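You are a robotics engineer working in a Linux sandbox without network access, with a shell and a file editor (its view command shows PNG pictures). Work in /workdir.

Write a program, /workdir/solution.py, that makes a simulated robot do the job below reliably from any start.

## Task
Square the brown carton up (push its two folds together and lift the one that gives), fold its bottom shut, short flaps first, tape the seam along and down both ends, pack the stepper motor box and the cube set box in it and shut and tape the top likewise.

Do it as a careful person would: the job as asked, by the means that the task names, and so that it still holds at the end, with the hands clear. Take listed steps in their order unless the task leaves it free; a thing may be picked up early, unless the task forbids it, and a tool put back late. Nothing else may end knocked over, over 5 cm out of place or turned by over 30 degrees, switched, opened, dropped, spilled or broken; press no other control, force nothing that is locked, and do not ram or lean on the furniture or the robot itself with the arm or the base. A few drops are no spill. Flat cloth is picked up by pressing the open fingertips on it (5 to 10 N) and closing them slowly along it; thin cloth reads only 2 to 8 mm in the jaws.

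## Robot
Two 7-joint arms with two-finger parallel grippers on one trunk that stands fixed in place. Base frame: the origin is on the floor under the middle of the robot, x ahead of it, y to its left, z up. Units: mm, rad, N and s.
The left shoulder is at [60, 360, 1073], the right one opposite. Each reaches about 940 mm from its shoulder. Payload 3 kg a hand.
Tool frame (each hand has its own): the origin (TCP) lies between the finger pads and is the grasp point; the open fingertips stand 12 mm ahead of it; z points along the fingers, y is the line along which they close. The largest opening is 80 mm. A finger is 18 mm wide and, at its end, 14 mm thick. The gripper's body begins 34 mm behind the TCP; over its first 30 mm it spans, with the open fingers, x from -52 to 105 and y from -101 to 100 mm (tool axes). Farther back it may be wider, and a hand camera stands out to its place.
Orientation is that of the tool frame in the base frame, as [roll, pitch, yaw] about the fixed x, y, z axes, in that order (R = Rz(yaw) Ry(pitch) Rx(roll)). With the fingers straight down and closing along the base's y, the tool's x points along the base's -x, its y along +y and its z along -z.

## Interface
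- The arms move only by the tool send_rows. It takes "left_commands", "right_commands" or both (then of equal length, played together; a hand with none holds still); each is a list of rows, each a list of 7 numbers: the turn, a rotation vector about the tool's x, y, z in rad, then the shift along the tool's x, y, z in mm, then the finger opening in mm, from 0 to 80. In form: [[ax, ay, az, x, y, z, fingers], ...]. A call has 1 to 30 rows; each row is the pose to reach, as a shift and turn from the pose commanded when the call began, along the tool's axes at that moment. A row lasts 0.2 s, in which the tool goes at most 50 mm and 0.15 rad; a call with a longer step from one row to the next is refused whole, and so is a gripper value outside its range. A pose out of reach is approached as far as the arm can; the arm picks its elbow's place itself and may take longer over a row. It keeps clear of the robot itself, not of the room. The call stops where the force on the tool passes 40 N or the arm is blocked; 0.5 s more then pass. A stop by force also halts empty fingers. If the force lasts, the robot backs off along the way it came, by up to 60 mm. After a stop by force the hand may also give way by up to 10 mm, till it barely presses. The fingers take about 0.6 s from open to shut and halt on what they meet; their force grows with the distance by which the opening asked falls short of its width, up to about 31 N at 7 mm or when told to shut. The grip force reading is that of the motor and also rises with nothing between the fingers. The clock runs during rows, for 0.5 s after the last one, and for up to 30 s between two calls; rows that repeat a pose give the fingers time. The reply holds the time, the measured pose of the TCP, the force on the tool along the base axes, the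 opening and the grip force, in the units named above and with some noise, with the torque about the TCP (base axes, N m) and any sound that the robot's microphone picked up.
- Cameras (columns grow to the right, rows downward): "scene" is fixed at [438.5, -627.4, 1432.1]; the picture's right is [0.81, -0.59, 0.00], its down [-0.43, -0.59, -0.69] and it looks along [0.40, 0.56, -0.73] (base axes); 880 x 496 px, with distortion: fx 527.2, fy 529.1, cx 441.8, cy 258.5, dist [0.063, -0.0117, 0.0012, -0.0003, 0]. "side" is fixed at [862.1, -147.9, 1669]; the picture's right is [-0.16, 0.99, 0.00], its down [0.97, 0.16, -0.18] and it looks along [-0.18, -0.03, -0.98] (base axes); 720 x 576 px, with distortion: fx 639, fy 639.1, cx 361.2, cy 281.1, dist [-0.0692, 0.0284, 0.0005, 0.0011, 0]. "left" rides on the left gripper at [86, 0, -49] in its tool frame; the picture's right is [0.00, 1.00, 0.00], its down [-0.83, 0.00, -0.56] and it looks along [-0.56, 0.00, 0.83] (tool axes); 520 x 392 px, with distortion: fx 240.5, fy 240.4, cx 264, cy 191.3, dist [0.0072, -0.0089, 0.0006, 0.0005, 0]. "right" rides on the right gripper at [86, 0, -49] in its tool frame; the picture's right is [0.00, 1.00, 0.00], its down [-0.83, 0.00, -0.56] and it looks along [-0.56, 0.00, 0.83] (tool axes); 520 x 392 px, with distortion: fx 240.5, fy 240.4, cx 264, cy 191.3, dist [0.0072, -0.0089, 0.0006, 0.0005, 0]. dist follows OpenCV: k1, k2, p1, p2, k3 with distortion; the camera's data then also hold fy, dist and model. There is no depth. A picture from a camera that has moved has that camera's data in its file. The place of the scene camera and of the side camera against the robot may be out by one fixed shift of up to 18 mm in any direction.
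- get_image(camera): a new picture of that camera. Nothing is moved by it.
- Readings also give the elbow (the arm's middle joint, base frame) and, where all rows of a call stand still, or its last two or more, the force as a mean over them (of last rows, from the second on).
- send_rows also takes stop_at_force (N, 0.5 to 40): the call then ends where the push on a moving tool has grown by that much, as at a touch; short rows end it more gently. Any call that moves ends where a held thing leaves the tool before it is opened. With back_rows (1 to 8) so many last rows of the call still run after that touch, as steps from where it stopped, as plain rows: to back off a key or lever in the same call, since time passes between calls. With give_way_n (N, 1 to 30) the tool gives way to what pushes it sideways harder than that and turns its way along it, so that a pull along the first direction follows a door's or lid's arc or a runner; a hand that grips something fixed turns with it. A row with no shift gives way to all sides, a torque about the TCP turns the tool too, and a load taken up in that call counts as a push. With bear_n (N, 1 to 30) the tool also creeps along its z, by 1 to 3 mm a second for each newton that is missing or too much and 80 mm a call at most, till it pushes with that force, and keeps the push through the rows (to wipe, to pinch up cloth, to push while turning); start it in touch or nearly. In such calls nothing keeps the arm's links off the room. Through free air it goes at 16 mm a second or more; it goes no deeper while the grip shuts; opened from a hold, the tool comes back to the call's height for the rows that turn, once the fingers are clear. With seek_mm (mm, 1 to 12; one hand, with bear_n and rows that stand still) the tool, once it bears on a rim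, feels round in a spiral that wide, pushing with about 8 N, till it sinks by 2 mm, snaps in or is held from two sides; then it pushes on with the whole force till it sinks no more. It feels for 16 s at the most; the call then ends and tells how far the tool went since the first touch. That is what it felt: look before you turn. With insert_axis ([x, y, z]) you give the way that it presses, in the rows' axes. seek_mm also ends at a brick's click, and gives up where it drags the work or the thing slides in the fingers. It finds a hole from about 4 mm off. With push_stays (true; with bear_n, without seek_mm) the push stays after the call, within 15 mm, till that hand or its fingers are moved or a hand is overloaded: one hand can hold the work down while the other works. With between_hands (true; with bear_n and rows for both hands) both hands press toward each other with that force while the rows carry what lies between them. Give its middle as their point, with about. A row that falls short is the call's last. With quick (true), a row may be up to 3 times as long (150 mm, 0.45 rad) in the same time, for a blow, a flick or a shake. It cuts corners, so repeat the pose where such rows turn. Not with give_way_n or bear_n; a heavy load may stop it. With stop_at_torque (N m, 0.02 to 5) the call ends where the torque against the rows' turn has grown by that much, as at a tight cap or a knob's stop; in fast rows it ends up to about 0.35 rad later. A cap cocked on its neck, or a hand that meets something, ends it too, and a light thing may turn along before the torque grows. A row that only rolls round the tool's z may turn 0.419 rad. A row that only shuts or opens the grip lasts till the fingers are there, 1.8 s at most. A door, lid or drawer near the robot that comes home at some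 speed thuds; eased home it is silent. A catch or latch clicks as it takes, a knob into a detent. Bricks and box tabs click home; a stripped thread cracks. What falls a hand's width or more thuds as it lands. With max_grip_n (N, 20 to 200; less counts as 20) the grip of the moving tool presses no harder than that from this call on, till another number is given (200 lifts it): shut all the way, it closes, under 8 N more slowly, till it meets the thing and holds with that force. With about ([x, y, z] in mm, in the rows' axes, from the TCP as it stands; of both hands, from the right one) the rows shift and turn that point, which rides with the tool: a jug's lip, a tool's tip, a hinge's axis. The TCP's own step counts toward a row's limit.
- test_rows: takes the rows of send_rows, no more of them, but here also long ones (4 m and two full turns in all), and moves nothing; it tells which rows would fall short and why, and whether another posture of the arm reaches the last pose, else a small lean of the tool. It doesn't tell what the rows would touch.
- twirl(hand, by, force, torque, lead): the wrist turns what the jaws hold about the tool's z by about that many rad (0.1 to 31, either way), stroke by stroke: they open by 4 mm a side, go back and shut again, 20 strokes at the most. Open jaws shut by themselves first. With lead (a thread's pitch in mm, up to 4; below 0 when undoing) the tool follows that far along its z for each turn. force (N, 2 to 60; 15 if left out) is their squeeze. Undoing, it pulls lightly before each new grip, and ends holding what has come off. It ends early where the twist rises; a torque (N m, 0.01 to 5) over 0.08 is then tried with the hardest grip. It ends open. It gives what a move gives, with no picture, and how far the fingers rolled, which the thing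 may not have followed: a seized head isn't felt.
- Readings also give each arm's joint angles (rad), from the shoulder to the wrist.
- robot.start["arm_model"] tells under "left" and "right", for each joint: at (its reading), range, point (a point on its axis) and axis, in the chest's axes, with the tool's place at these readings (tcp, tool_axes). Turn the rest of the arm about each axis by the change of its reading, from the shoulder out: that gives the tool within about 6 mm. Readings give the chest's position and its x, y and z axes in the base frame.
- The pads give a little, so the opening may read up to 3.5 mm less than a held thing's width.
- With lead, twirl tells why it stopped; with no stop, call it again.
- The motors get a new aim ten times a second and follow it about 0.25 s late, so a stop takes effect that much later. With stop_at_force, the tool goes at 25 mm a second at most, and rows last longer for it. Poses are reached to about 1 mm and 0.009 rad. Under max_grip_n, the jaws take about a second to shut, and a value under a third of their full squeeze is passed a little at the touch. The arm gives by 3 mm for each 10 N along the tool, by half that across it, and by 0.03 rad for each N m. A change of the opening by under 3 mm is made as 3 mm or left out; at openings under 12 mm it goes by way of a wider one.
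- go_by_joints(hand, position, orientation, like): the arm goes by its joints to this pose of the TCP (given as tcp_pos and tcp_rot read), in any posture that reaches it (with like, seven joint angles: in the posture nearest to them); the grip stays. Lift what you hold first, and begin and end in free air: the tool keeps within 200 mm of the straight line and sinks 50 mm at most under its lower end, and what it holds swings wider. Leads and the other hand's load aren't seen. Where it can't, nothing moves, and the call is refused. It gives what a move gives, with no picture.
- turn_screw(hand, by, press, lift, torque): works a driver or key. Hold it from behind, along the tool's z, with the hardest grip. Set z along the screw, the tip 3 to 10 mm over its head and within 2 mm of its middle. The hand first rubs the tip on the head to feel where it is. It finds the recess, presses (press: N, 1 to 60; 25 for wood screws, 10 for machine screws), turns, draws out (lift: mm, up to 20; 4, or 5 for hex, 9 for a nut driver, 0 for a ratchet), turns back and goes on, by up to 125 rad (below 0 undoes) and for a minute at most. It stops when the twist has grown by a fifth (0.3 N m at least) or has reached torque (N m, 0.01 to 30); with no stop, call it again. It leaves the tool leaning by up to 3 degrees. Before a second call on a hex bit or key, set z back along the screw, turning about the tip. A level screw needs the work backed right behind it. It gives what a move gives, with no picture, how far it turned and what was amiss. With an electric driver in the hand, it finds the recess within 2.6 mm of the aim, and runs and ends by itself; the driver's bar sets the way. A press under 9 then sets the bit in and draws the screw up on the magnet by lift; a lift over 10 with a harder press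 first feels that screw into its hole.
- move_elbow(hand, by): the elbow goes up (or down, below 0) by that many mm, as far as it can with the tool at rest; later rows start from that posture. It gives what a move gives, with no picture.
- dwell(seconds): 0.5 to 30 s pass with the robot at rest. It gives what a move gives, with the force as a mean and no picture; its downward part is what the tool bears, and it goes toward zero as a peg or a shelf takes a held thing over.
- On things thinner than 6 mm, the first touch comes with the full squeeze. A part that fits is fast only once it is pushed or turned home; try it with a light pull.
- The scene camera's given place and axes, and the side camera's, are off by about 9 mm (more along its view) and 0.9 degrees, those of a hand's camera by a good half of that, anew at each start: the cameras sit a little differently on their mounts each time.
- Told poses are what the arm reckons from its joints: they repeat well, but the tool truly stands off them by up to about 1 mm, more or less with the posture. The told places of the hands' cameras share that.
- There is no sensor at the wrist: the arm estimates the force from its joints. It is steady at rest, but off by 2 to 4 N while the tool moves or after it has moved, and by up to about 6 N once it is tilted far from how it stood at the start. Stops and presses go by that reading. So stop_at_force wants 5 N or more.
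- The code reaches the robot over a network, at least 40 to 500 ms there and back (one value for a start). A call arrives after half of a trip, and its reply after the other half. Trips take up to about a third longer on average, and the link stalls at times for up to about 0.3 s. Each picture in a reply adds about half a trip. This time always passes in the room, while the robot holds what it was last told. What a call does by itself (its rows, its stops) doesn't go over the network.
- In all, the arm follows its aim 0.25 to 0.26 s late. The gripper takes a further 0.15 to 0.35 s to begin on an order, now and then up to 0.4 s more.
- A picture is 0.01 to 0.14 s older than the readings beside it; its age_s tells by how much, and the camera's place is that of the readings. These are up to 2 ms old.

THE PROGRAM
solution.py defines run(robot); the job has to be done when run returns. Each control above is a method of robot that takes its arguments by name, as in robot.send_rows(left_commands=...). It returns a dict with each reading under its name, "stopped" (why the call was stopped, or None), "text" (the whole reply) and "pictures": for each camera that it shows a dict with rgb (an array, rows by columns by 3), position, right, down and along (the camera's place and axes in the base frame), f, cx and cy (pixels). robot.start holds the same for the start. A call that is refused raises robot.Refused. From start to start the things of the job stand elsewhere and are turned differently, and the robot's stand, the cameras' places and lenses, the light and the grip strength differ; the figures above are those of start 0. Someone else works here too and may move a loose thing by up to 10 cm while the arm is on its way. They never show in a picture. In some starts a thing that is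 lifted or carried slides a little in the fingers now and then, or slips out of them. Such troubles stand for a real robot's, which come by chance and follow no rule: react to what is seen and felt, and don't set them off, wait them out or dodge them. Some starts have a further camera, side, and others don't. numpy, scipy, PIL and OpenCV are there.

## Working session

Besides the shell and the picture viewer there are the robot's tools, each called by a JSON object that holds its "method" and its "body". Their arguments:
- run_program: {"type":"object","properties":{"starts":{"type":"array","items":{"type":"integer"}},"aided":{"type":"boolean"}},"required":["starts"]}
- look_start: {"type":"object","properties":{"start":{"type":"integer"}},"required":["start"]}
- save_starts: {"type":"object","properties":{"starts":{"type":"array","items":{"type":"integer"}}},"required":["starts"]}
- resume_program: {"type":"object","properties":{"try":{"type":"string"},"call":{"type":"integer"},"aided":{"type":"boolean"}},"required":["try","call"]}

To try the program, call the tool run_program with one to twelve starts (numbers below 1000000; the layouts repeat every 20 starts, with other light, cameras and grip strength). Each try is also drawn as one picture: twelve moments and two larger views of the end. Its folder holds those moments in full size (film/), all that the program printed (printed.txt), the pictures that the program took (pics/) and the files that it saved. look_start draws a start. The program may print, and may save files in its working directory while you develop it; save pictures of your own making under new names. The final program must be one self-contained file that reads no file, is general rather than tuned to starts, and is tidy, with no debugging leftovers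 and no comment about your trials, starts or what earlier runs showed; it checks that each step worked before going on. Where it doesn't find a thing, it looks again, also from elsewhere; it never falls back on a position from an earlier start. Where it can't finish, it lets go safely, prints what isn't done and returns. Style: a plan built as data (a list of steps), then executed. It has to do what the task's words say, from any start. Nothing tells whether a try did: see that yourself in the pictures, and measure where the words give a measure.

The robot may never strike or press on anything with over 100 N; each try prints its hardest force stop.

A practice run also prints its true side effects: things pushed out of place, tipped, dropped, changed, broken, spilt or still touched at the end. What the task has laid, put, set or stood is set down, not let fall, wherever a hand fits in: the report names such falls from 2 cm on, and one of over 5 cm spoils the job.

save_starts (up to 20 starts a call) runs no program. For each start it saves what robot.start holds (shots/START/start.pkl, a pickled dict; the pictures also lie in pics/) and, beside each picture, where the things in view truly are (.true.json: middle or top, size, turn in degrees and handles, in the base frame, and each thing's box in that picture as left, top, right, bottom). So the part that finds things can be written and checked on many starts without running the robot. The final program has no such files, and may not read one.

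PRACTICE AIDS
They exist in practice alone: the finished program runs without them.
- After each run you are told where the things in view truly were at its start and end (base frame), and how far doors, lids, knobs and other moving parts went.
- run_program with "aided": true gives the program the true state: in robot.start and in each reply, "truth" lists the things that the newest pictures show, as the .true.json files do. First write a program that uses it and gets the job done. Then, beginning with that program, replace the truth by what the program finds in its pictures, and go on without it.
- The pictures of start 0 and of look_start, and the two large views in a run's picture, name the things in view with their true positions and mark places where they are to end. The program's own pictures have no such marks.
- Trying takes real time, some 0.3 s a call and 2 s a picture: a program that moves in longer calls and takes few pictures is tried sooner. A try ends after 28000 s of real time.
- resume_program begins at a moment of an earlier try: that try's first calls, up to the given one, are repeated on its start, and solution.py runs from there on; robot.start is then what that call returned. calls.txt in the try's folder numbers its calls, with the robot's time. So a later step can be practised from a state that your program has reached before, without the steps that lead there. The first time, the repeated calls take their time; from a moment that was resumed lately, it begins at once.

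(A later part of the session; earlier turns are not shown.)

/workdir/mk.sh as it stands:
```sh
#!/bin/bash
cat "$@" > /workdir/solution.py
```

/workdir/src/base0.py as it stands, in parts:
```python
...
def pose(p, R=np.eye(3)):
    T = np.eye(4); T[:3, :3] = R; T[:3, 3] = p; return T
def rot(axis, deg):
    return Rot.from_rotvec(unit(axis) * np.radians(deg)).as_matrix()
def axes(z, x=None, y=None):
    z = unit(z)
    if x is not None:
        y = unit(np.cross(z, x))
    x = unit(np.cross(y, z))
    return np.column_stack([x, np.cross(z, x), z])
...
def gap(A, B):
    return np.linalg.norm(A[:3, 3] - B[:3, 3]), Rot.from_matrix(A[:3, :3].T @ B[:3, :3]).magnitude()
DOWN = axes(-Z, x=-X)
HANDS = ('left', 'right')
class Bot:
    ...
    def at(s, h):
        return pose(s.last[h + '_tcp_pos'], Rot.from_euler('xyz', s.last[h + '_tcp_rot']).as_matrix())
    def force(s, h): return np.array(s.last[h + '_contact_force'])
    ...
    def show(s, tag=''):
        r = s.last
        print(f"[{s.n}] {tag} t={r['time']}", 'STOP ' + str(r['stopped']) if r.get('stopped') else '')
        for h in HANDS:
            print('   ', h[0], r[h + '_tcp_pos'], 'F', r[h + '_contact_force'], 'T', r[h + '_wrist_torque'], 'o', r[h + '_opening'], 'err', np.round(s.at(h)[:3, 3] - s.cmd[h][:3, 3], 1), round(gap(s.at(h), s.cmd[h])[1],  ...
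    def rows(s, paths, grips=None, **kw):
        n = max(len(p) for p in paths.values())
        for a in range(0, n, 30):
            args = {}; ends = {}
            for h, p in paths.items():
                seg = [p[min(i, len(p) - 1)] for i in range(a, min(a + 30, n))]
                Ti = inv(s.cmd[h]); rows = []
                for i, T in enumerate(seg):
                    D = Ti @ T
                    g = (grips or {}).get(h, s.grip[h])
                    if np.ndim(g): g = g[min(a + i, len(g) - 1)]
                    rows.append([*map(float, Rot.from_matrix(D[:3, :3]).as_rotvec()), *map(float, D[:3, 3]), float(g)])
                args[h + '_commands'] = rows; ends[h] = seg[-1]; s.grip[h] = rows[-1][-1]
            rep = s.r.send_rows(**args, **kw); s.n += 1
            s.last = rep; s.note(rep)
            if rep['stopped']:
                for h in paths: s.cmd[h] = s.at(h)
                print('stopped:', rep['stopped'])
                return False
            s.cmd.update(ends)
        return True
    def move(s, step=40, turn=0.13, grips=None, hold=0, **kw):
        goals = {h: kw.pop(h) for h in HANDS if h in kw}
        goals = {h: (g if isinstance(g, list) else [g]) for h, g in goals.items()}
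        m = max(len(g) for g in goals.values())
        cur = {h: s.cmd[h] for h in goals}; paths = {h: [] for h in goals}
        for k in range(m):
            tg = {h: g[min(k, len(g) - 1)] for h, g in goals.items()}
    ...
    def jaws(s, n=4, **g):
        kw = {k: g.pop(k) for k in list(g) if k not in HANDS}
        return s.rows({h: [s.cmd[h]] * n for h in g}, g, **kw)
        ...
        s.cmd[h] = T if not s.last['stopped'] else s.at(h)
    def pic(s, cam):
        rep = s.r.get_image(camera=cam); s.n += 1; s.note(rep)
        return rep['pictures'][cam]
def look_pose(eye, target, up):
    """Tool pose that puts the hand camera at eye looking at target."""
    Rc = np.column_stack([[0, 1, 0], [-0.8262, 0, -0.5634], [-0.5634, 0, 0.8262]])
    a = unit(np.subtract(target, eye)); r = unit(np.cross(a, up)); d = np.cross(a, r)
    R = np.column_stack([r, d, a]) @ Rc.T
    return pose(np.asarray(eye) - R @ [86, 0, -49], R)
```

```bash
cd /workdir; ls runs/002_start4 runs/002_start4/*/; head -c 2500 runs/002_start4/printed.txt; head -5 runs/002_start4/calls.txt
cat > mont.py <<'EOF'
import sys,glob,os
from PIL import Image, ImageDraw
# usage: mont.py out cols scale files...
out,cols,sc=sys.argv[1],int(sys.argv[2]),float(sys.argv[3]); fs=sys.argv[4:]
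ims=[]
for f in fs:
    crop=None
    if ':' in f: f,c=f.split(':'); crop=tuple(map(int,c.split(',')))
    im=Image.open(f).convert('RGB')
    if crop: im=im.crop(crop)
    im=im.resize((int(im.width*sc),int(im.height*sc)),Image.LANCZOS); ImageDraw.Draw(im).text((3,3),os.path.basename(f),fill=(255,255,0)); ims.append(im)
w=max(i.width for i in ims);h=max(i.height for i in ims)
W=Image.new('RGB',(w*cols,h*((len(ims)+cols-1)//cols)))
for k,i in enumerate(ims): W.paste(i,((k%cols)*w,(k//cols)*h))
W.save(out)
EOF
python3 mont.py tmp/z.png 3 1.2 $(ls runs/002_start4/pics/*.png | grep -v 000_ | tail -9)
```

```text
runs/002_start4:
calls.txt
film
film.png
pics
printed.txt
solution.py

runs/002_start4/film/:
00_0s.png
01_5s.png
02_5s.png
03_11s.png
04_11s.png
05_17s.png
06_17s.png
07_22s.png
08_22s.png
09_29s.png
10_29s.png
11_29s.png

runs/002_start4/pics/:
000_left.json
000_left.png
000_right.json
000_right.png
000_scene.json
000_scene.png
000_side.json
000_side.png
002_right.json
002_right.png
004_right.json
004_right.png
007_right.json
007_right.png
009_right.json
009_right.png
013_right.json
013_right.png
015_right.json
015_right.png
018_right.json
018_right.png
020_right.json
020_right.png
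023_right.json
023_right.png
027_left.json
027_left.png
time: 1.8
left_tcp_pos: [484.2, 202.1, 1067.3]
left_tcp_rot: [-3.142, 0.0, 3.141]
left_contact_force: [-0.1, 0.0, -0.2]
left_wrist_torque: [0.1, 0.0, -0.05]
left_opening: 79.9
left_grasp_force: 0.0
left_joint angles: [0.204, -0.281, 0.145, 2.384, 0.045, 1.035, 0.319]
left_elbow: [49.0, 350.1, 1399.1]
right_tcp_pos: [700.4, -451.4, 1000.2]
right_tcp_rot: [3.14, -0.003, -3.141]
right_contact_force: [-0.9, -1.3, -0.3]
right_wrist_torque: [0.07, 0.01, -0.03]
right_opening: 79.9
right_grasp_force: 0.2
right_joint angles: [-0.089, 0.365, -0.059, 1.759, 0.026, 1.021, -0.159]
right_elbow: [248.0, -382.0, 1339.0]
right joints allow a turn about the tool's z of: [2.269, -3.665]
chest position: [-0.2, 0.1, 1073.0]
chest axes: [[1.0, 0.0, 0.0002], [0.0, 1.0, -0.0002], [-0.0002, 0.0002, 1.0]]
['stopped', 'text', 'time', 'left_tcp_pos', 'left_tcp_rot', 'left_contact_force', 'left_wrist_torque', 'left_opening', 'left_grasp_force', 'left_joint angles', 'left_elbow', 'right_tcp_pos', 'right_tcp_rot', 'right_contact_force', 'right_wrist_torque', 'right_opening', 'right_grasp_force', 'right_joint angles', 'right_elbow', "right joints allow a turn about the tool's z of", 'chest position', 'chest axes', 'truth', 'pictures'] [] 1.3842527866363525
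taken ['stopped', 'text', 'taken', 'truth', 'pictures']
[2]  t=3.6 
    l [484.1, 202.0, 1067.3] F [-0.4, 0.0, -0.7] T [0.07, -0.03, -0.12] o 79.9 err [-0.3  0.1  0.1] 0.0
    r [760.3, -451.1, 881.2] F [-1.7, -1.3, -0.1] T [-0.01, -0.17, -0.04] o 79.9 err [ 0.3 -0.1  1.2] 0.002
[4]  t=5.3 
    l [484.5, 201.9, 1067.3] F [-1.4, -0.4, -1.3] T [0.09, -0.22, -0.12] o 79.9 err [0.1 0.  0.1] 0.0
    r [850.1, -450.8, 869.3] F [-2.1, -1.2, -2.4] T [0.11, 0.04, 0.02] o 79.9 err [ 0.1  0.2 -0.7] 0.002
[6]  t=6.7 
    l [484.5, 201.9, 1067.2] F [-1.4, 0.3, -1.2] T [-0.1, -0.28, -0.15] o 79.9 err [0.1 0.  0. ] 0.0
    r [863.8, -438.3, 863.8] F [-1.9, 0.3, -1.3] T [-0.11, -0.07, 0.07] o 79.9 err [-36.2 -28.3  13.8] 0.002
[9]  t=11.0 
    l [484.4, 202.0, 1067.3] F [-1.3, 0.6, -0.5] T [-0.08, -0.35, -0.12] o 79.9 err [0.  0.1 0.1] 0.0
    r [853.6, -428.4, 874.5] F [-2.9, -0.7, -0.3] T [0.05, -0.18, -0.01] o 79.9 err [-36.4 -28.4  14.5] 0.004
[-0.003  1.127 -0.18   0.801  0.171  1.227  0.908]
[11]  t=13.3 
    l [484.4, 202.0, 1067.3] F [-1.2, 0.2, -0.4] T [-0.02, -0.37, -0.09] o 79.9 err [0.  0.1 0.1] 0.0
    r [853.8, -428.6, 874.3] F [-3.5, -0.4, -0.1] T [-0.04, -0.14, -0.07] o 79.9 err [-36.2 -28.6  14.3] 0.004
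[ 0.045  1.138 -0.29   0.799  01 1.8 s send_rows
2 2.0 s get_image
3 3.6 s send_rows
4 3.7 s get_image
5 5.3 s send_rows
```

View /workdir/tmp/z.png

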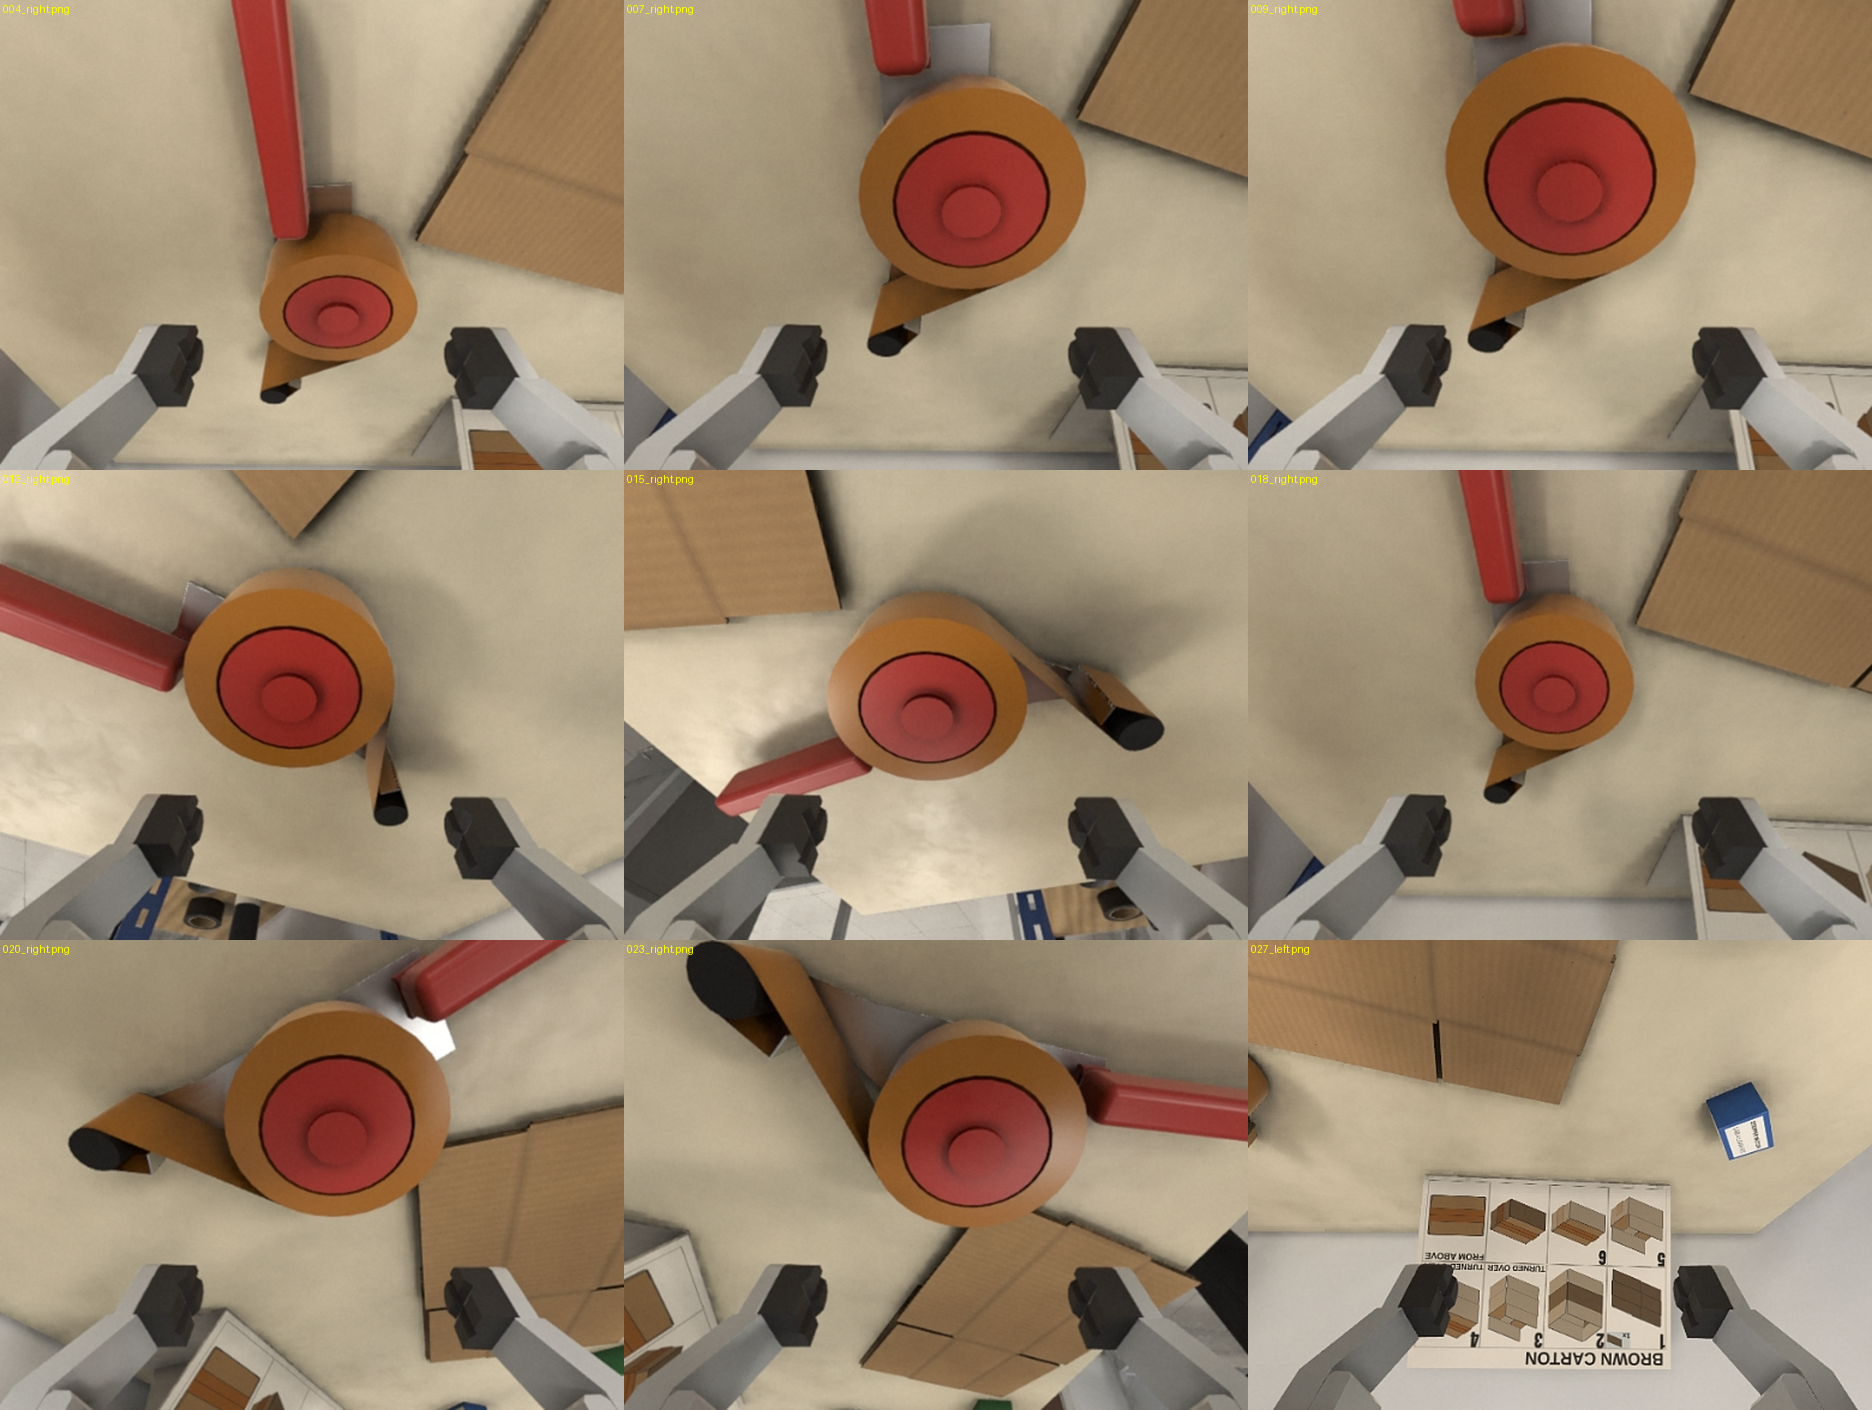

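```bash
cd /workdir; cat > vis.py <<'EOF'
import json, numpy as np, cv2
from PIL import Image
def load(path):
    p=json.load(open(path.replace('.png','.json'))); p={k:(np.array(v) if isinstance(v,list) else v) for k,v in p.items()}
    p['rgb']=np.array(Image.open(path).convert('RGB')); return p
def project(p,P):
    P=np.asarray(P,float); d=P-p['position']
    z=d@p['along']; zz=np.where(z>1e-3,z,np.nan); x=d@p['right']/zz; y=d@p['down']/zz
    k1,k2,p1,p2,k3=p['dist']; r2=x*x+y*y; f=1+k1*r2+k2*r2*r2+k3*r2**3
    xd=x*f+2*p1*x*y+p2*(r2+2*x*x); yd=y*f+p1*(r2+2*y*y)+2*p2*x*y
    bad=~(r2<3)
    return np.stack([np.where(bad,-1e4,p['f']*xd+p['cx']),np.where(bad,-1e4,p['fy']*yd+p['cy'])],-1)
def ray(p,uv):
    K=np.array([[p['f'],0,p['cx']],[0,p['fy'],p['cy']],[0,0,1]])
    xy=cv2.undistortPoints(np.array(uv,float).reshape(-1,1,2),K,np.array(p['dist'],float)).reshape(-1,2)
    return xy[:,:1]*p['right']+xy[:,1:]*p['down']+p['along']
def ortho(p,O,ex,ey,xr,yr,res,grid=10):
    xs=np.arange(xr[0],xr[1],res); ys=np.arange(yr[1],yr[0],-res)
    P=np.array(O,float)+xs[None,:,None]*np.array(ex)+ys[:,None,None]*np.array(ey)
    uv=project(p,P).astype(np.float32)
    im=cv2.remap(p['rgb'],uv[...,0],uv[...,1],cv2.INTER_CUBIC)
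    if grid:
        ov=im.copy()
        for x in range(int(np.ceil(xr[0]/grid))*grid,int(xr[1]),grid):
            u=int((x-xr[0])/res); cv2.line(ov,(u,0),(u,im.shape[0]),(0,255,255),1)
        for y in range(int(np.ceil(yr[0]/grid))*grid,int(yr[1]),grid):
            v=int((yr[1]-y)/res); cv2.line(ov,(0,v),(im.shape[1],v),(0,255,255),1)
        im=cv2.addWeighted(im,.75,ov,.25,0)
        for x in range(int(np.ceil(xr[0]/grid/2))*grid*2,int(xr[1]),grid*2): cv2.putText(im,str(x),(int((x-xr[0])/res),12),0,.4,(0,0,255),1)
        for y in range(int(np.ceil(yr[0]/grid/2))*grid*2,int(yr[1]),grid*2): cv2.putText(im,str(y),(0,int((yr[1]-y)/res)),0,.4,(0,0,255),1)
    return im
def save(name,ims,cols=1):
    h=max(i.shape[0] for i in ims); w=max(i.shape[1] for i in ims)
    W=np.zeros((h*((len(ims)+cols-1)//cols),w*cols,3),np.uint8)
    for k,i in enumerate(ims): W[(k//cols)*h:(k//cols)*h+i.shape[0],(k%cols)*w:(k%cols)*w+i.shape[1]]=i
    Image.fromarray(W).save(name)
EOF
python3 -c "
from vis import *
a=np.radians(4); ex=np.array([np.cos(a),np.sin(a),0]); ey=np.array([-np.sin(a),np.cos(a),0])
L=lambda n: load(f'runs/002_start4/pics/{n:03d}_right.png')
save('tmp/z.png',[ortho(L(23),[804,-451,793],ex,ey,(-170,170),(-75,75),.25),ortho(L(2),[804,-451,784],ex,ey,(-170,170),(-75,75),.25)])
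save('tmp/z2.png',[ortho(L(n),[804,-451,793],ex,ey,(90,170),(-60,20),.15) for n in (9,13,15,20,23)]+[ortho(L(15),[804,-451,743],ex,ey,(90,170),(-60,20),.15)],3)
"
```

```text
(no output)
```

View /workdir/tmp/z.png

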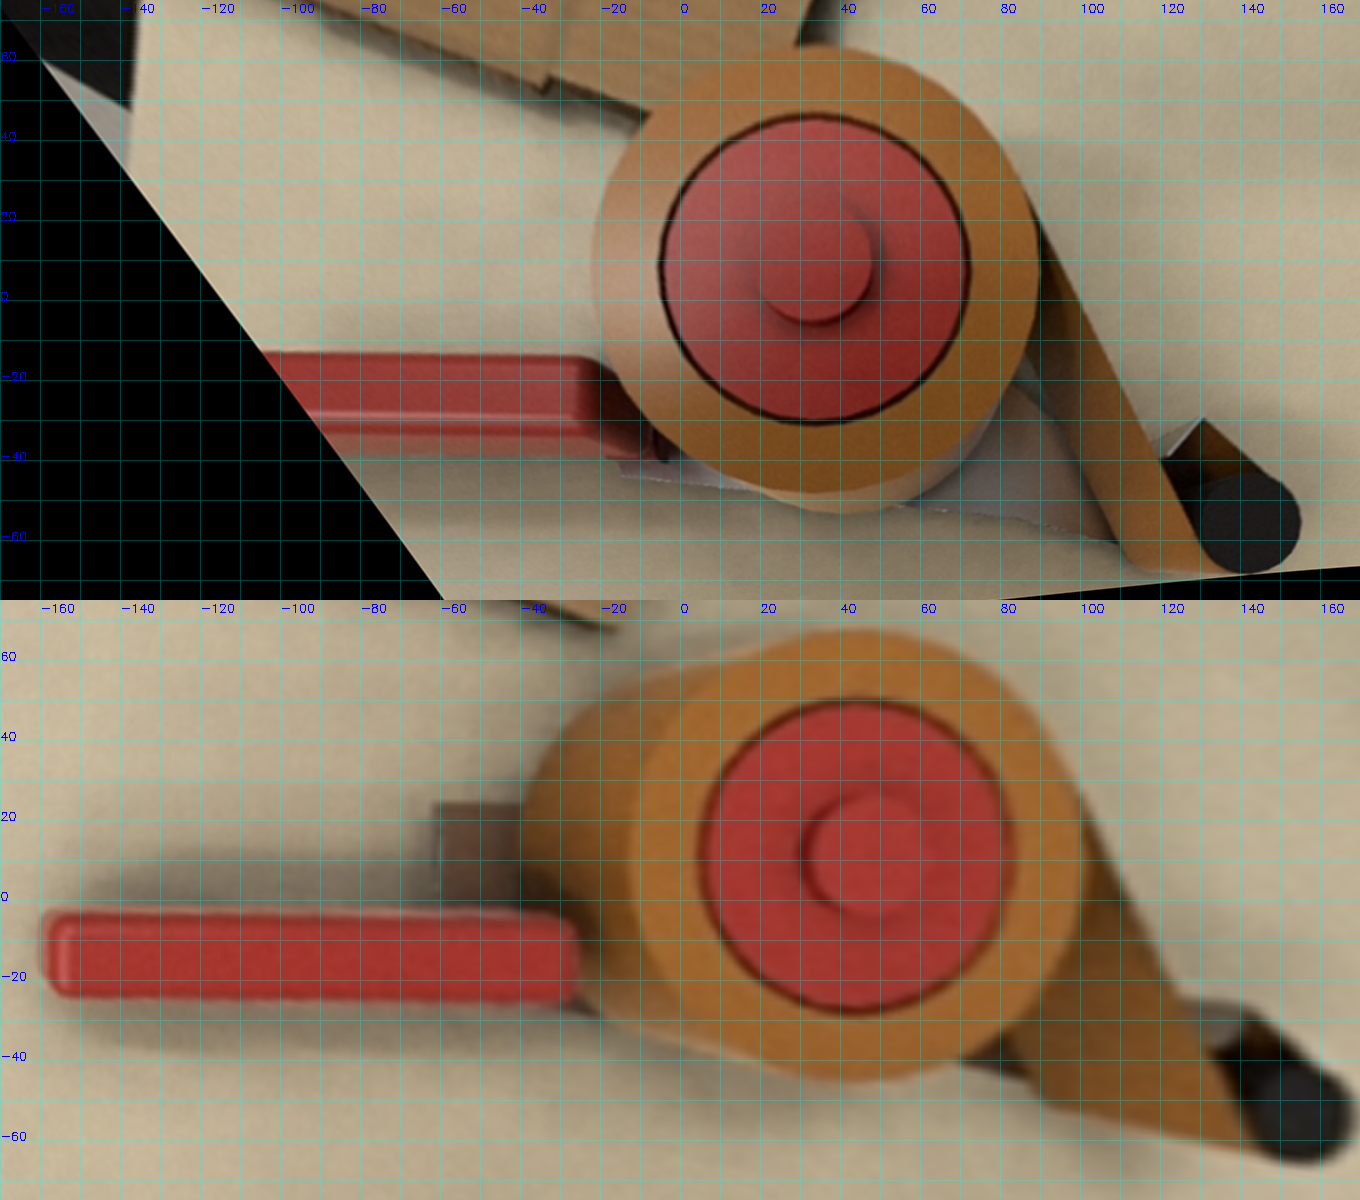

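View /workdir/tmp/z2.png

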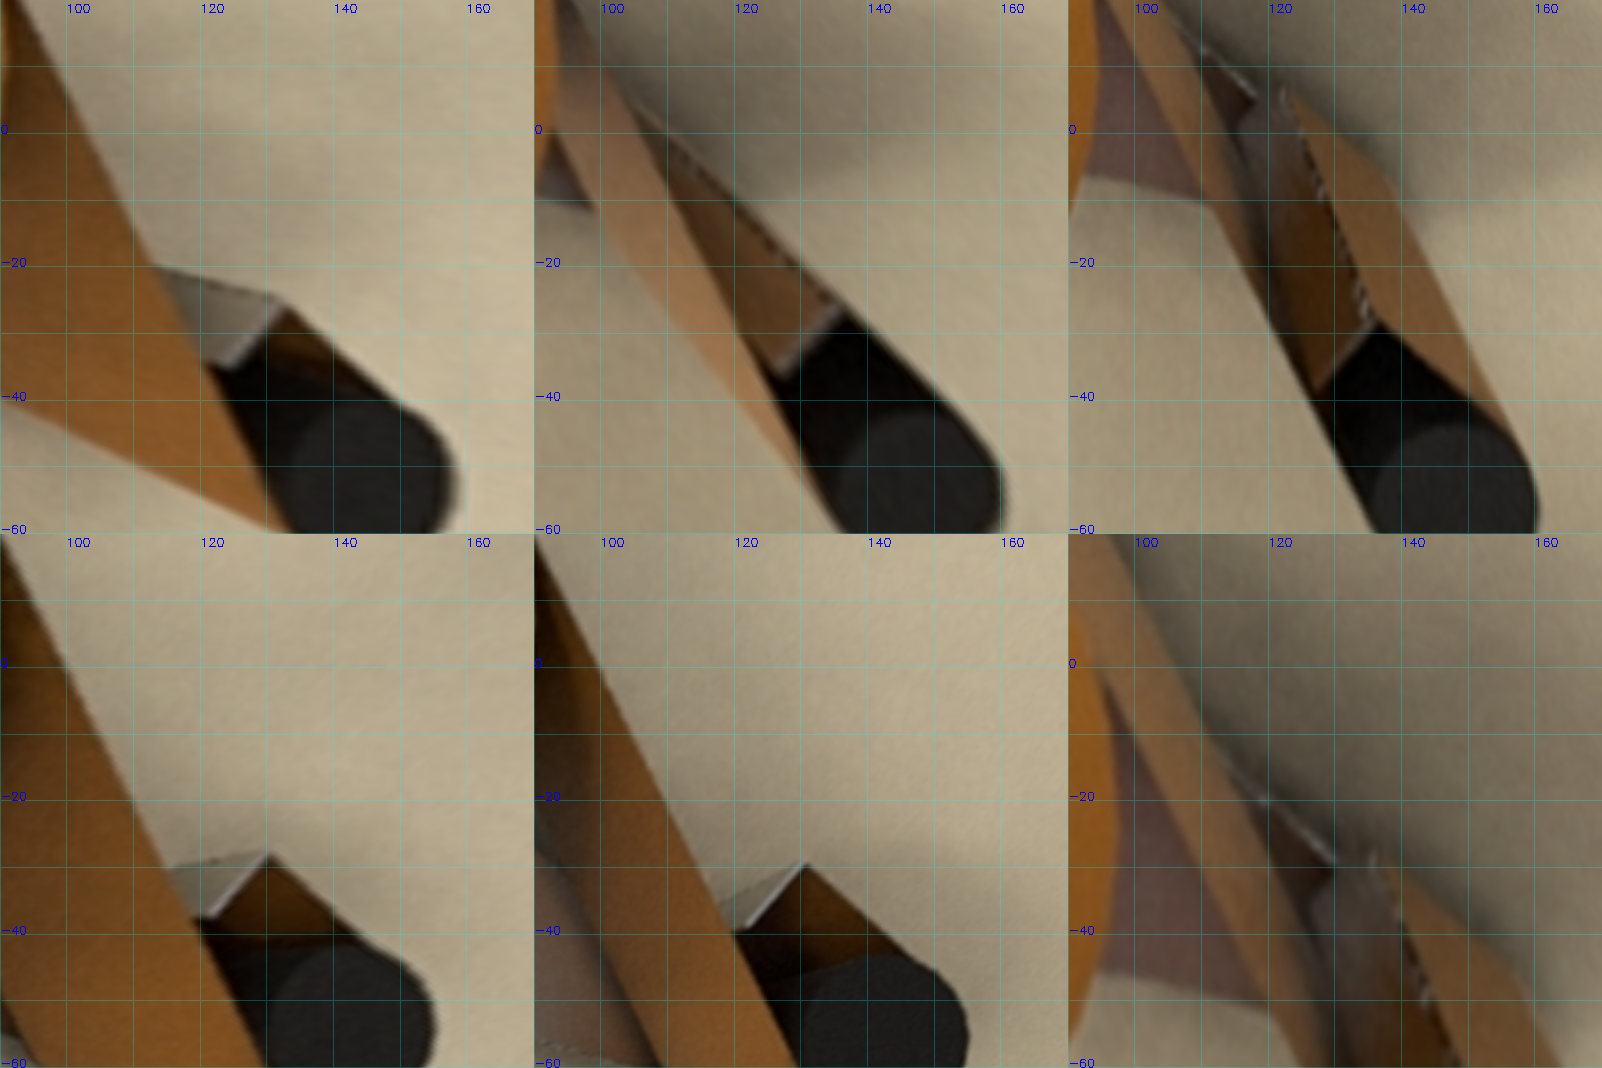

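```bash
cd /workdir
python3 - <<'EOF'
s=open('/workdir/src/base0.py').read()
s=s.replace("""            s.cmd.update(ends)
""","""            s.cmd.update(ends)
            for h in paths:
                d, a = gap(s.at(h), s.cmd[h])
                if (d > 4 or a > 0.03) and np.linalg.norm(s.force(h)) < 8 or kw.get('bear_n') or kw.get('give_way_n'):
                    if not kw: print('short', h, round(d, 1), round(a, 3), rep['text'][:200].replace('\\n', '|'))
                    s.cmd[h] = s.at(h)
""")
s=s.replace("""    def pic(s, cam):""","""    def state(s, *cams):
        s.truth = {}
        for c in cams or ('side',): s.pic(c)
        out = []
        for n, t in s.truth.items():
            if 'now' in t: out.append(''.join(w[0] for w in n.split()[2:]).replace('bbf','kbf').replace('btf','ktf') + '=%d' % t['now'])
            elif n == 'brown carton': out.insert(0, f"{t['centre']} y{t['yaw']} t{t['tilt']}")
        print('   ', *out)
    def pic(s, cam):""")
s=s.replace("""        print(f"[{s.n}] {tag} t={r['time']}", 'STOP ' + str(r['stopped']) if r.get('stopped') else '')
        for h in HANDS:
            print('   ', h[0], r[h + '_tcp_pos'], 'F', r[h + '_contact_force'], 'T', r[h + '_wrist_torque'], 'o', r[h + '_opening'], 'err', np.round(s.at(h)[:3, 3] - s.cmd[h][:3, 3], 1), round(gap(s.at(h), s.cmd[h])[1], 3))
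""","""        print(f"[{s.n}] {tag}", *[f"{h[0]} F{r[h + '_contact_force']} o{r[h + '_opening']} e{np.round(s.at(h)[:3, 3] - s.cmd[h][:3, 3], 1).tolist()}".replace(', ', ' ') for h in HANDS])
""")
s+='''
def tipat(p, R, tip):
    return pose(np.asarray(p) - R @ np.asarray(tip, float), R)
def up(T, d):
    return pose(T[:3, 3] + d * Z, T[:3, :3])
def shift(T, v):
    return pose(T[:3, 3] + np.asarray(v, float), T[:3, :3])
def yawv(deg):
    return rot(Z, deg) @ X
'''
open('/workdir/src/base0.py','w').write(s)
EOF
cat > exp/e2.py <<'EOF'
def run(robot):
    b = Bot(robot)
    c = np.array([693., -51, 740]); xc = yawv(-97); yb = np.cross(xc, Z)
    A = c - 100 * xc; B = c + 100 * xc
    def lean(out, deg):
        return axes(-Z * np.cos(np.radians(deg)) - out * np.sin(np.radians(deg)), x=out)
    RL, RR = lean(-xc, 20), lean(xc, 12)
    tip = [-9, 0, 12]
    L0 = tipat(A - 12 * xc + 7.5 * Z, RL, tip); R0 = tipat(B + 152 * xc + 5 * Z, RR, tip)
    b.move(left=up(L0, 100), right=up(R0, 100), grips={'left': 50, 'right': 50}); b.show('over'); b.state('left','right')
    b.move(left=L0, right=R0, step=20); b.show('down'); b.state('left','right')
    b.move(left=shift(L0, 11 * xc), step=4); b.show()
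    def P(a, r=140): return tipat(B + 3 * Z + r * (xc * np.cos(np.radians(a)) + Z * np.sin(np.radians(a))) - 2*Z, RR, tip)
    for r in (144, 141, 139):
        b.move(right=P(1.5, r), step=3, hold=2); b.show(f'r{r}')
    b.state('left','right')
    for a in (4, 8, 15, 30, 45):
        b.move(right=[P(a, 138)], step=6, hold=2); b.show(f'a{a}'); b.state('right','left')
    b.move(right=shift(P(45, 138), 60*xc), step=6, hold=2); b.show('released'); b.state('right','left','scene')
    b.jaws(n=25,right=50); b.state('right')
EOF
./mk.sh src/base0.py exp/e2.py
```

```text
(no output)
```

{"method": "run_program", "body": {"starts": [15], "aided": true}}

```text
start 15: the program ran to its end; ended at 29 s after 33 calls; force stops 0; side effects: kit carton left is still touched; picture: runs/003_start15/film.png
truly, at the start (base frame, mm): brown carton middle [693.0, -51.0, 742.0], turned -97.0 degrees; stepper motor box middle [727.0, 267.0, 765.0], turned -92.0 degrees; brown carton inside top [653.0, -46.0, 813.0], turned -97.0 degrees; cube set box middle [880.0, 78.0, 755.0], turned 52.0 degrees; brown carton back bottom flap middle [595.0, -180.0, 751.0], turned to 0.0 degrees (shut 90.0, open 0.0); brown carton back wall middle [675.0, -190.0, 751.0], turned to 178.0 degrees (shut 90.0, open 0.0); brown carton right wall middle [672.0, -220.0, 744.0], turned to 2.0 degrees (shut 90.0, open 0.0); brown carton back top flap middle [756.0, -200.0, 751.0], turned to 0.0 degrees (shut 90.0, open 0.0); brown carton front bottom flap middle [612.0, -41.0, 742.0], turned to 0.0 degrees (shut 90.0, open 0.0); brown carton right top flap middle [749.0, -229.0, 744.0], turned to -0.0 degrees (shut 90.0, open 0.0); brown carton left bottom flap middle [619.0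, -12.0, 748.0], turned to 0.0 degrees (shut 90.0, open 0.0); brown carton left wall middle [696.0, -21.0, 748.0], turned to 2.0 degrees (shut 90.0, open 0.0); brown carton front top flap middle [773.0, -61.0, 742.0], turned to 0.0 degrees (shut 90.0, open 0.0); brown carton left top flap middle [773.0, -31.0, 748.0], turned to 0.0 degrees (shut 90.0, open 0.0)
truly, at the end (base frame, mm): brown carton middle [693.0, -49.0, 742.0], turned -97.0 degrees; stepper motor box middle [727.0, 267.0, 765.0], turned -92.0 degrees; brown carton inside top [654.0, -44.0, 813.0], turned -97.0 degrees; cube set box middle [880.0, 78.0, 755.0], turned 52.0 degrees; brown carton left wall middle [697.0, -19.0, 748.0], turned to 2.0 degrees (shut 90.0, open 0.0); brown carton left bottom flap middle [620.0, -9.0, 748.0], turned to 0.0 degrees (shut 90.0, open 0.0); brown carton left top flap middle [774.0, -29.0, 748.0], turned to 0.0 degrees (shut 90.0, open 0.0); brown carton front bottom flap middle [612.0, -39.0, 742.0], turned to 0.0 degrees (shut 90.0, open 0.0); brown carton front top flap middle [774.0, -59.0, 742.0], turned to 0.0 degrees (shut 90.0, open 0.0); brown carton right wall middle [672.0, -218.0, 744.0], turned to 2.0 degrees (shut 90.0, open 0.0); brown carton back wall middle [675.0, -188.0, 751.0], turned to 178.0 degrees (shut 90.0, open 0.0); brown carton right top flap middle [748.0, -227.0, 744.0], turned to -0.0 degrees (shut 90.0, open 0.0); brown carton right bottom flap middle [595.0, -208.0, 744.0], turned to -0.0 degrees (shut 90.0, open 0.0); brown carton back top flap middle [756.0, -198.0, 751.0], turned to 0.0 degrees (shut 90.0, open 0.0); brown carton back bottom flap middle [595.0, -177.0, 751.0], turned to 0.0 degrees (shut 90.0, open 0.0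); red tape gun middle [850.0, -500.0, 769.0], turned 8.0 degrees
truly, parts that move: brown carton back bottom flap turns from 90 (shut) to 0 (open) degrees: 0 at the start, 0 to 0 on the way, 0 at the end; brown carton back wall turns from 90 (shut) to 0 (open) degrees: 178 at the start, 178 to 178 on the way, 178 at the end; brown carton right wall turns from 90 (shut) to 0 (open) degrees: 2 at the start, 2 to 2 on the way, 2 at the end; brown carton back top flap turns from 90 (shut) to 0 (open) degrees: 0 at the start, 0 to 0 on the way, 0 at the end; brown carton front bottom flap turns from 90 (shut) to 0 (open) degrees: 0 at the start, 0 to 0 on the way, 0 at the end; brown carton right top flap turns from 90 (shut) to 0 (open) degrees: -0 at the start, -0 to -0 on the way, -0 at the end; brown carton left bottom flap turns from 90 (shut) to 0 (open) degrees: 0 at the start, 0 to 0 on the way, 0 at the end; brown carton left wall turns from 90 (shut) to 0 (open) degrees: 2 at the start, 2 to 2 on the way, 2 at the end
[1] over l F[0.8 0.3 -2.4] o49.9 e[-0.2 0.3 -0.2] r F[-2.5 0.0 -0.5] o49.9 e[0.5 -0.1 -0.1]
    [693.0, -51.0, 742.0] y-97.0 t0 lw=2 rw=2 bw=178 lbf=0 ltf=0 rtf=0 ktf=0 kbf=0 fbf=0 ftf=0 rbf=0
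[4] down l F[-0.2 0.7 -2.5] o49.9 e[-0.3 0.3 0.3] r F[-1.2 -1.1 0.7] o49.9 e[-0.1 0.4 0.3]
    [693.0, -51.0, 742.0] y-97.0 t0 rw=2 lw=2 rtf=0 rbf=0 bw=178 lbf=0 ltf=0 ktf=0 kbf=0 fbf=0 ftf=0
[7]  l F[0.6 0.6 -2.9] o49.9 e[-0.6 0.7 0.1] r F[-1.0 -1.0 0.8] o49.9 e[-0.3 0.3 0.2]
[8] r144 l F[1.0 0.5 -2.9] o49.9 e[-0.7 0.5 0.1] r F[-0.5 -2.6 1.0] o49.9 e[-0.1 0.0 -0.2]
[9] r141 l F[0.6 0.6 -3.0] o49.9 e[-0.7 0.5 0.1] r F[-0.6 -3.4 0.9] o49.9 e[-0.1 -0.3 -0.2]
[10] r139 l F[0.6 0.4 -3.2] o49.9 e[-0.7 0.5 0.1] r F[-0.6 -3.1 0.5] o49.9 e[-0.1 0.5 -0.3]
    [693.0, -49.0, 742.0] y-97.0 t0 rw=2 lw=2 bw=178 rtf=0 rbf=0 lbf=0 ltf=0 ktf=0 kbf=0 fbf=0 ftf=0
[13] a4 l F[0.8 0.9 -2.7] o49.9 e[-0.6 0.7 0.3] r F[0.2 -1.9 -0.1] o49.9 e[0.1 0.1 0.2]
    [693.0, -48.0, 742.0] y-97.0 t0 lw=2 rw=2 bw=178 lbf=0 rtf=0 ltf=0 rbf=0 ktf=0 fbf=0 kbf=0 ftf=0
[16] a8 l F[0.5 0.7 -2.3] o49.9 e[-0.7 0.5 0.3] r F[-1.1 -2.9 -0.4] o49.9 e[-0.4 -0.1 0.6]
    [693.0, -49.0, 742.0] y-97.0 t0 lw=2 rw=2 bw=178 lbf=0 ltf=0 rtf=0 rbf=0 ktf=0 fbf=0 kbf=0 ftf=0
[19] a15 l F[0.4 0.4 -2.4] o49.9 e[-0.7 0.6 0.3] r F[-2.0 -0.4 -2.3] o49.9 e[0.1 0.2 0.4]
    [693.0, -49.0, 742.0] y-97.0 t0 lw=2 rw=2 lbf=0 bw=178 ltf=0 rtf=0 rbf=0 ktf=0 fbf=0 ftf=0 kbf=0
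[22] a30 l F[0.6 0.5 -2.6] o49.9 e[-0.7 0.6 0.3] r F[-1.4 -2.3 -2.3] o49.9 e[-0.1 0.1 -0.2]
    [693.0, -49.0, 742.0] y-97.0 t0 lw=2 rw=2 lbf=0 ltf=0 bw=178 rtf=0 rbf=0 fbf=0 ftf=0 ktf=0 kbf=0
[25] a45 l F[0.6 0.6 -2.6] o49.9 e[-0.7 0.6 0.2] r F[0.1 -1.1 -1.9] o49.9 e[-0.3 0.2 -0.0]
    [693.0, -49.0, 742.0] y-97.0 t0 lw=2 rw=2 lbf=0 ltf=0 bw=178 rtf=0 rbf=0 fbf=0 ftf=0 ktf=0 kbf=0
[28] released l F[0.6 0.5 -2.7] o49.9 e[-0.7 0.5 0.2] r F[-0.4 0.2 -0.1] o49.9 e[-0.5 -0.0 0.1]
    [693.0, -49.0, 742.0] y-97.0 t0 lw=2 lbf=0 ltf=0 fbf=0 ftf=0 rw=2 bw=178 rtf=0 rbf=0 ktf=0 kbf=0
    [693.0, -49.0, 742.0] y-97.0 t0 lw=2 lbf=0 ltf=0 fbf=0 ftf=0 rw=2 bw=178 rtf=0 rbf=0 ktf=0 kbf=0
```

```bash
cd /workdir; ls runs/003_start15/pics/*.png | xargs -n1 basename | tr '\n' ' '; P=runs/003_start15/pics; python3 mont.py tmp/z.png 2 1.5 $(ls $P/*left.png | sed -n 4p) $(ls $P/*right.png | sed -n 4p) $(ls $P/*left.png | sed -n 9p)  $(ls $P/*scene.png | tail -1):180,50,700,442
```

```text
000_left.png 000_right.png 000_scene.png 000_side.png 002_left.png 003_right.png 006_left.png 007_right.png 013_left.png 014_right.png 016_right.png 017_left.png 019_right.png 020_left.png 022_right.png 023_left.png 026_right.png 027_left.png 029_right.png 030_left.png 033_right.png 034_left.png 035_scene.png 038_right.png 
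```

View /workdir/tmp/z.png

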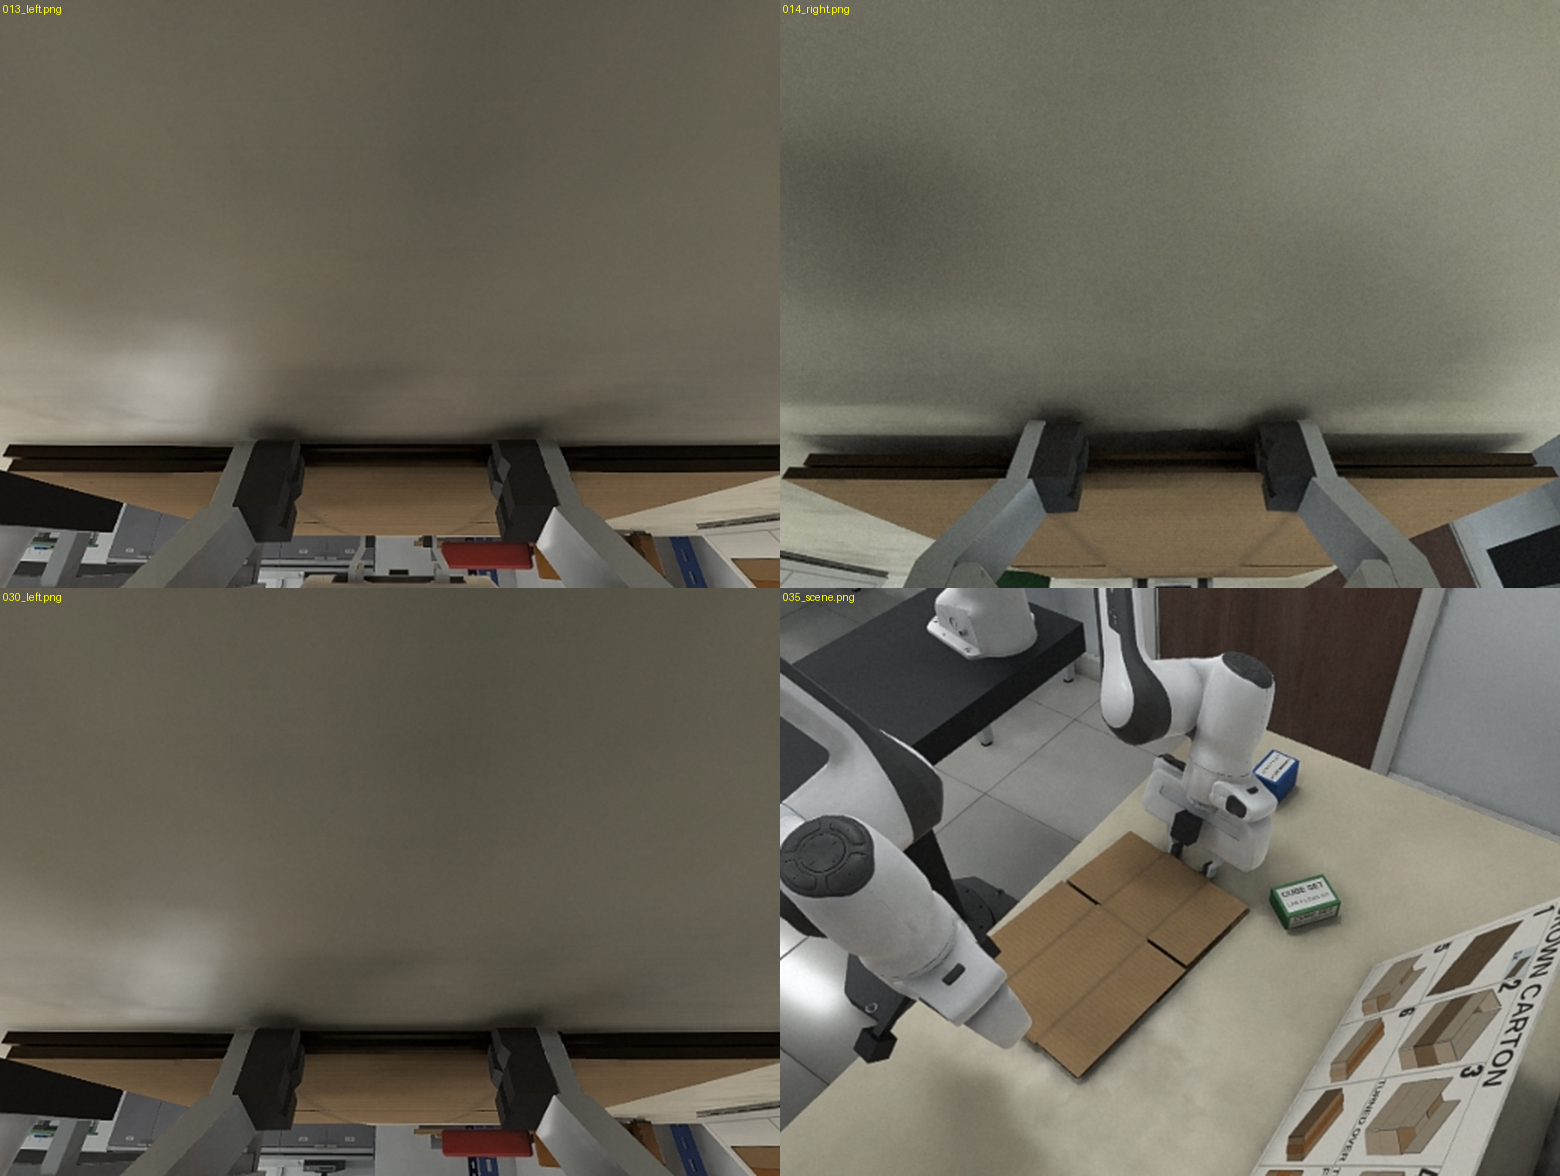

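```bash
cd /workdir; cat > exp/e3.py <<'EOF'
def run(robot):
    b = Bot(robot)
    P0 = np.array([520., 120, 1000])
    b.move(left=pose(P0, rot(Z, 0) @ DOWN), right=look_pose(P0 + [0, -330, 60], P0 + [0, 0, 70], -Z) if 0 else pose([520,-250,1030], rot(X,50) @ rot(Z,90) @ DOWN)); b.show(); b.pic('right')
    b.move(left=pose(P0, rot(Z, -90) @ DOWN)); b.pic('right')
    b.move(left=pose([600,200,1000], rot(Z, -90) @ DOWN), right=pose([600,-250,1000], rot(Z,90) @ DOWN))
    c = np.array([693., -51, 740]); xc = yawv(-97); yb = np.cross(xc, Z)
    A = c - 100 * xc; B = c + 100 * xc
    def lean(out, deg):
        return axes(-Z * np.cos(np.radians(deg)) - out * np.sin(np.radians(deg)), x=out)
    RL, RR = lean(-xc, 15), lean(xc, 12)
    tip = [-9, 0, 12]
    L0 = tipat(A - 12 * xc + 5.5 * Z, RL, tip); R0 = tipat(B + 152 * xc + 4.5 * Z, RR, tip)
    b.move(left=up(L0, 100), right=up(R0, 100), grips={'left': 50, 'right': 50})
    b.move(left=L0, right=R0, step=20); b.show('down')
    b.move(left=shift(L0, 12 * xc), step=4); b.show()
    b.move(right=shift(R0, -30 * xc), step=2, stop_at_force=10); b.show('touch')
    R1 = b.cmd['right']; p1 = (R1 @ [*tip, 1])[:3]; r0 = (p1 - B) @ xc; print('r0', r0)
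    def P(a, r): return tipat(B + 4.5 * Z + r * (xc * np.cos(np.radians(a)) + Z * np.sin(np.radians(a))), RR, tip)
    for a in (0, 3, 8, 15, 30, 45):
        b.move(right=[P(a, r0 - 3)], step=4, hold=2); b.show(f'a{a}'); b.state('right')
    b.pic('scene')
    b.move(right=shift(P(45, r0 - 3), 70*xc), step=6, hold=2); b.show('released'); b.state('right','scene')
    b.jaws(n=25,right=50); b.state('scene')
EOF
./mk.sh src/base0.py exp/e3.py
```

```text
(no output)
```

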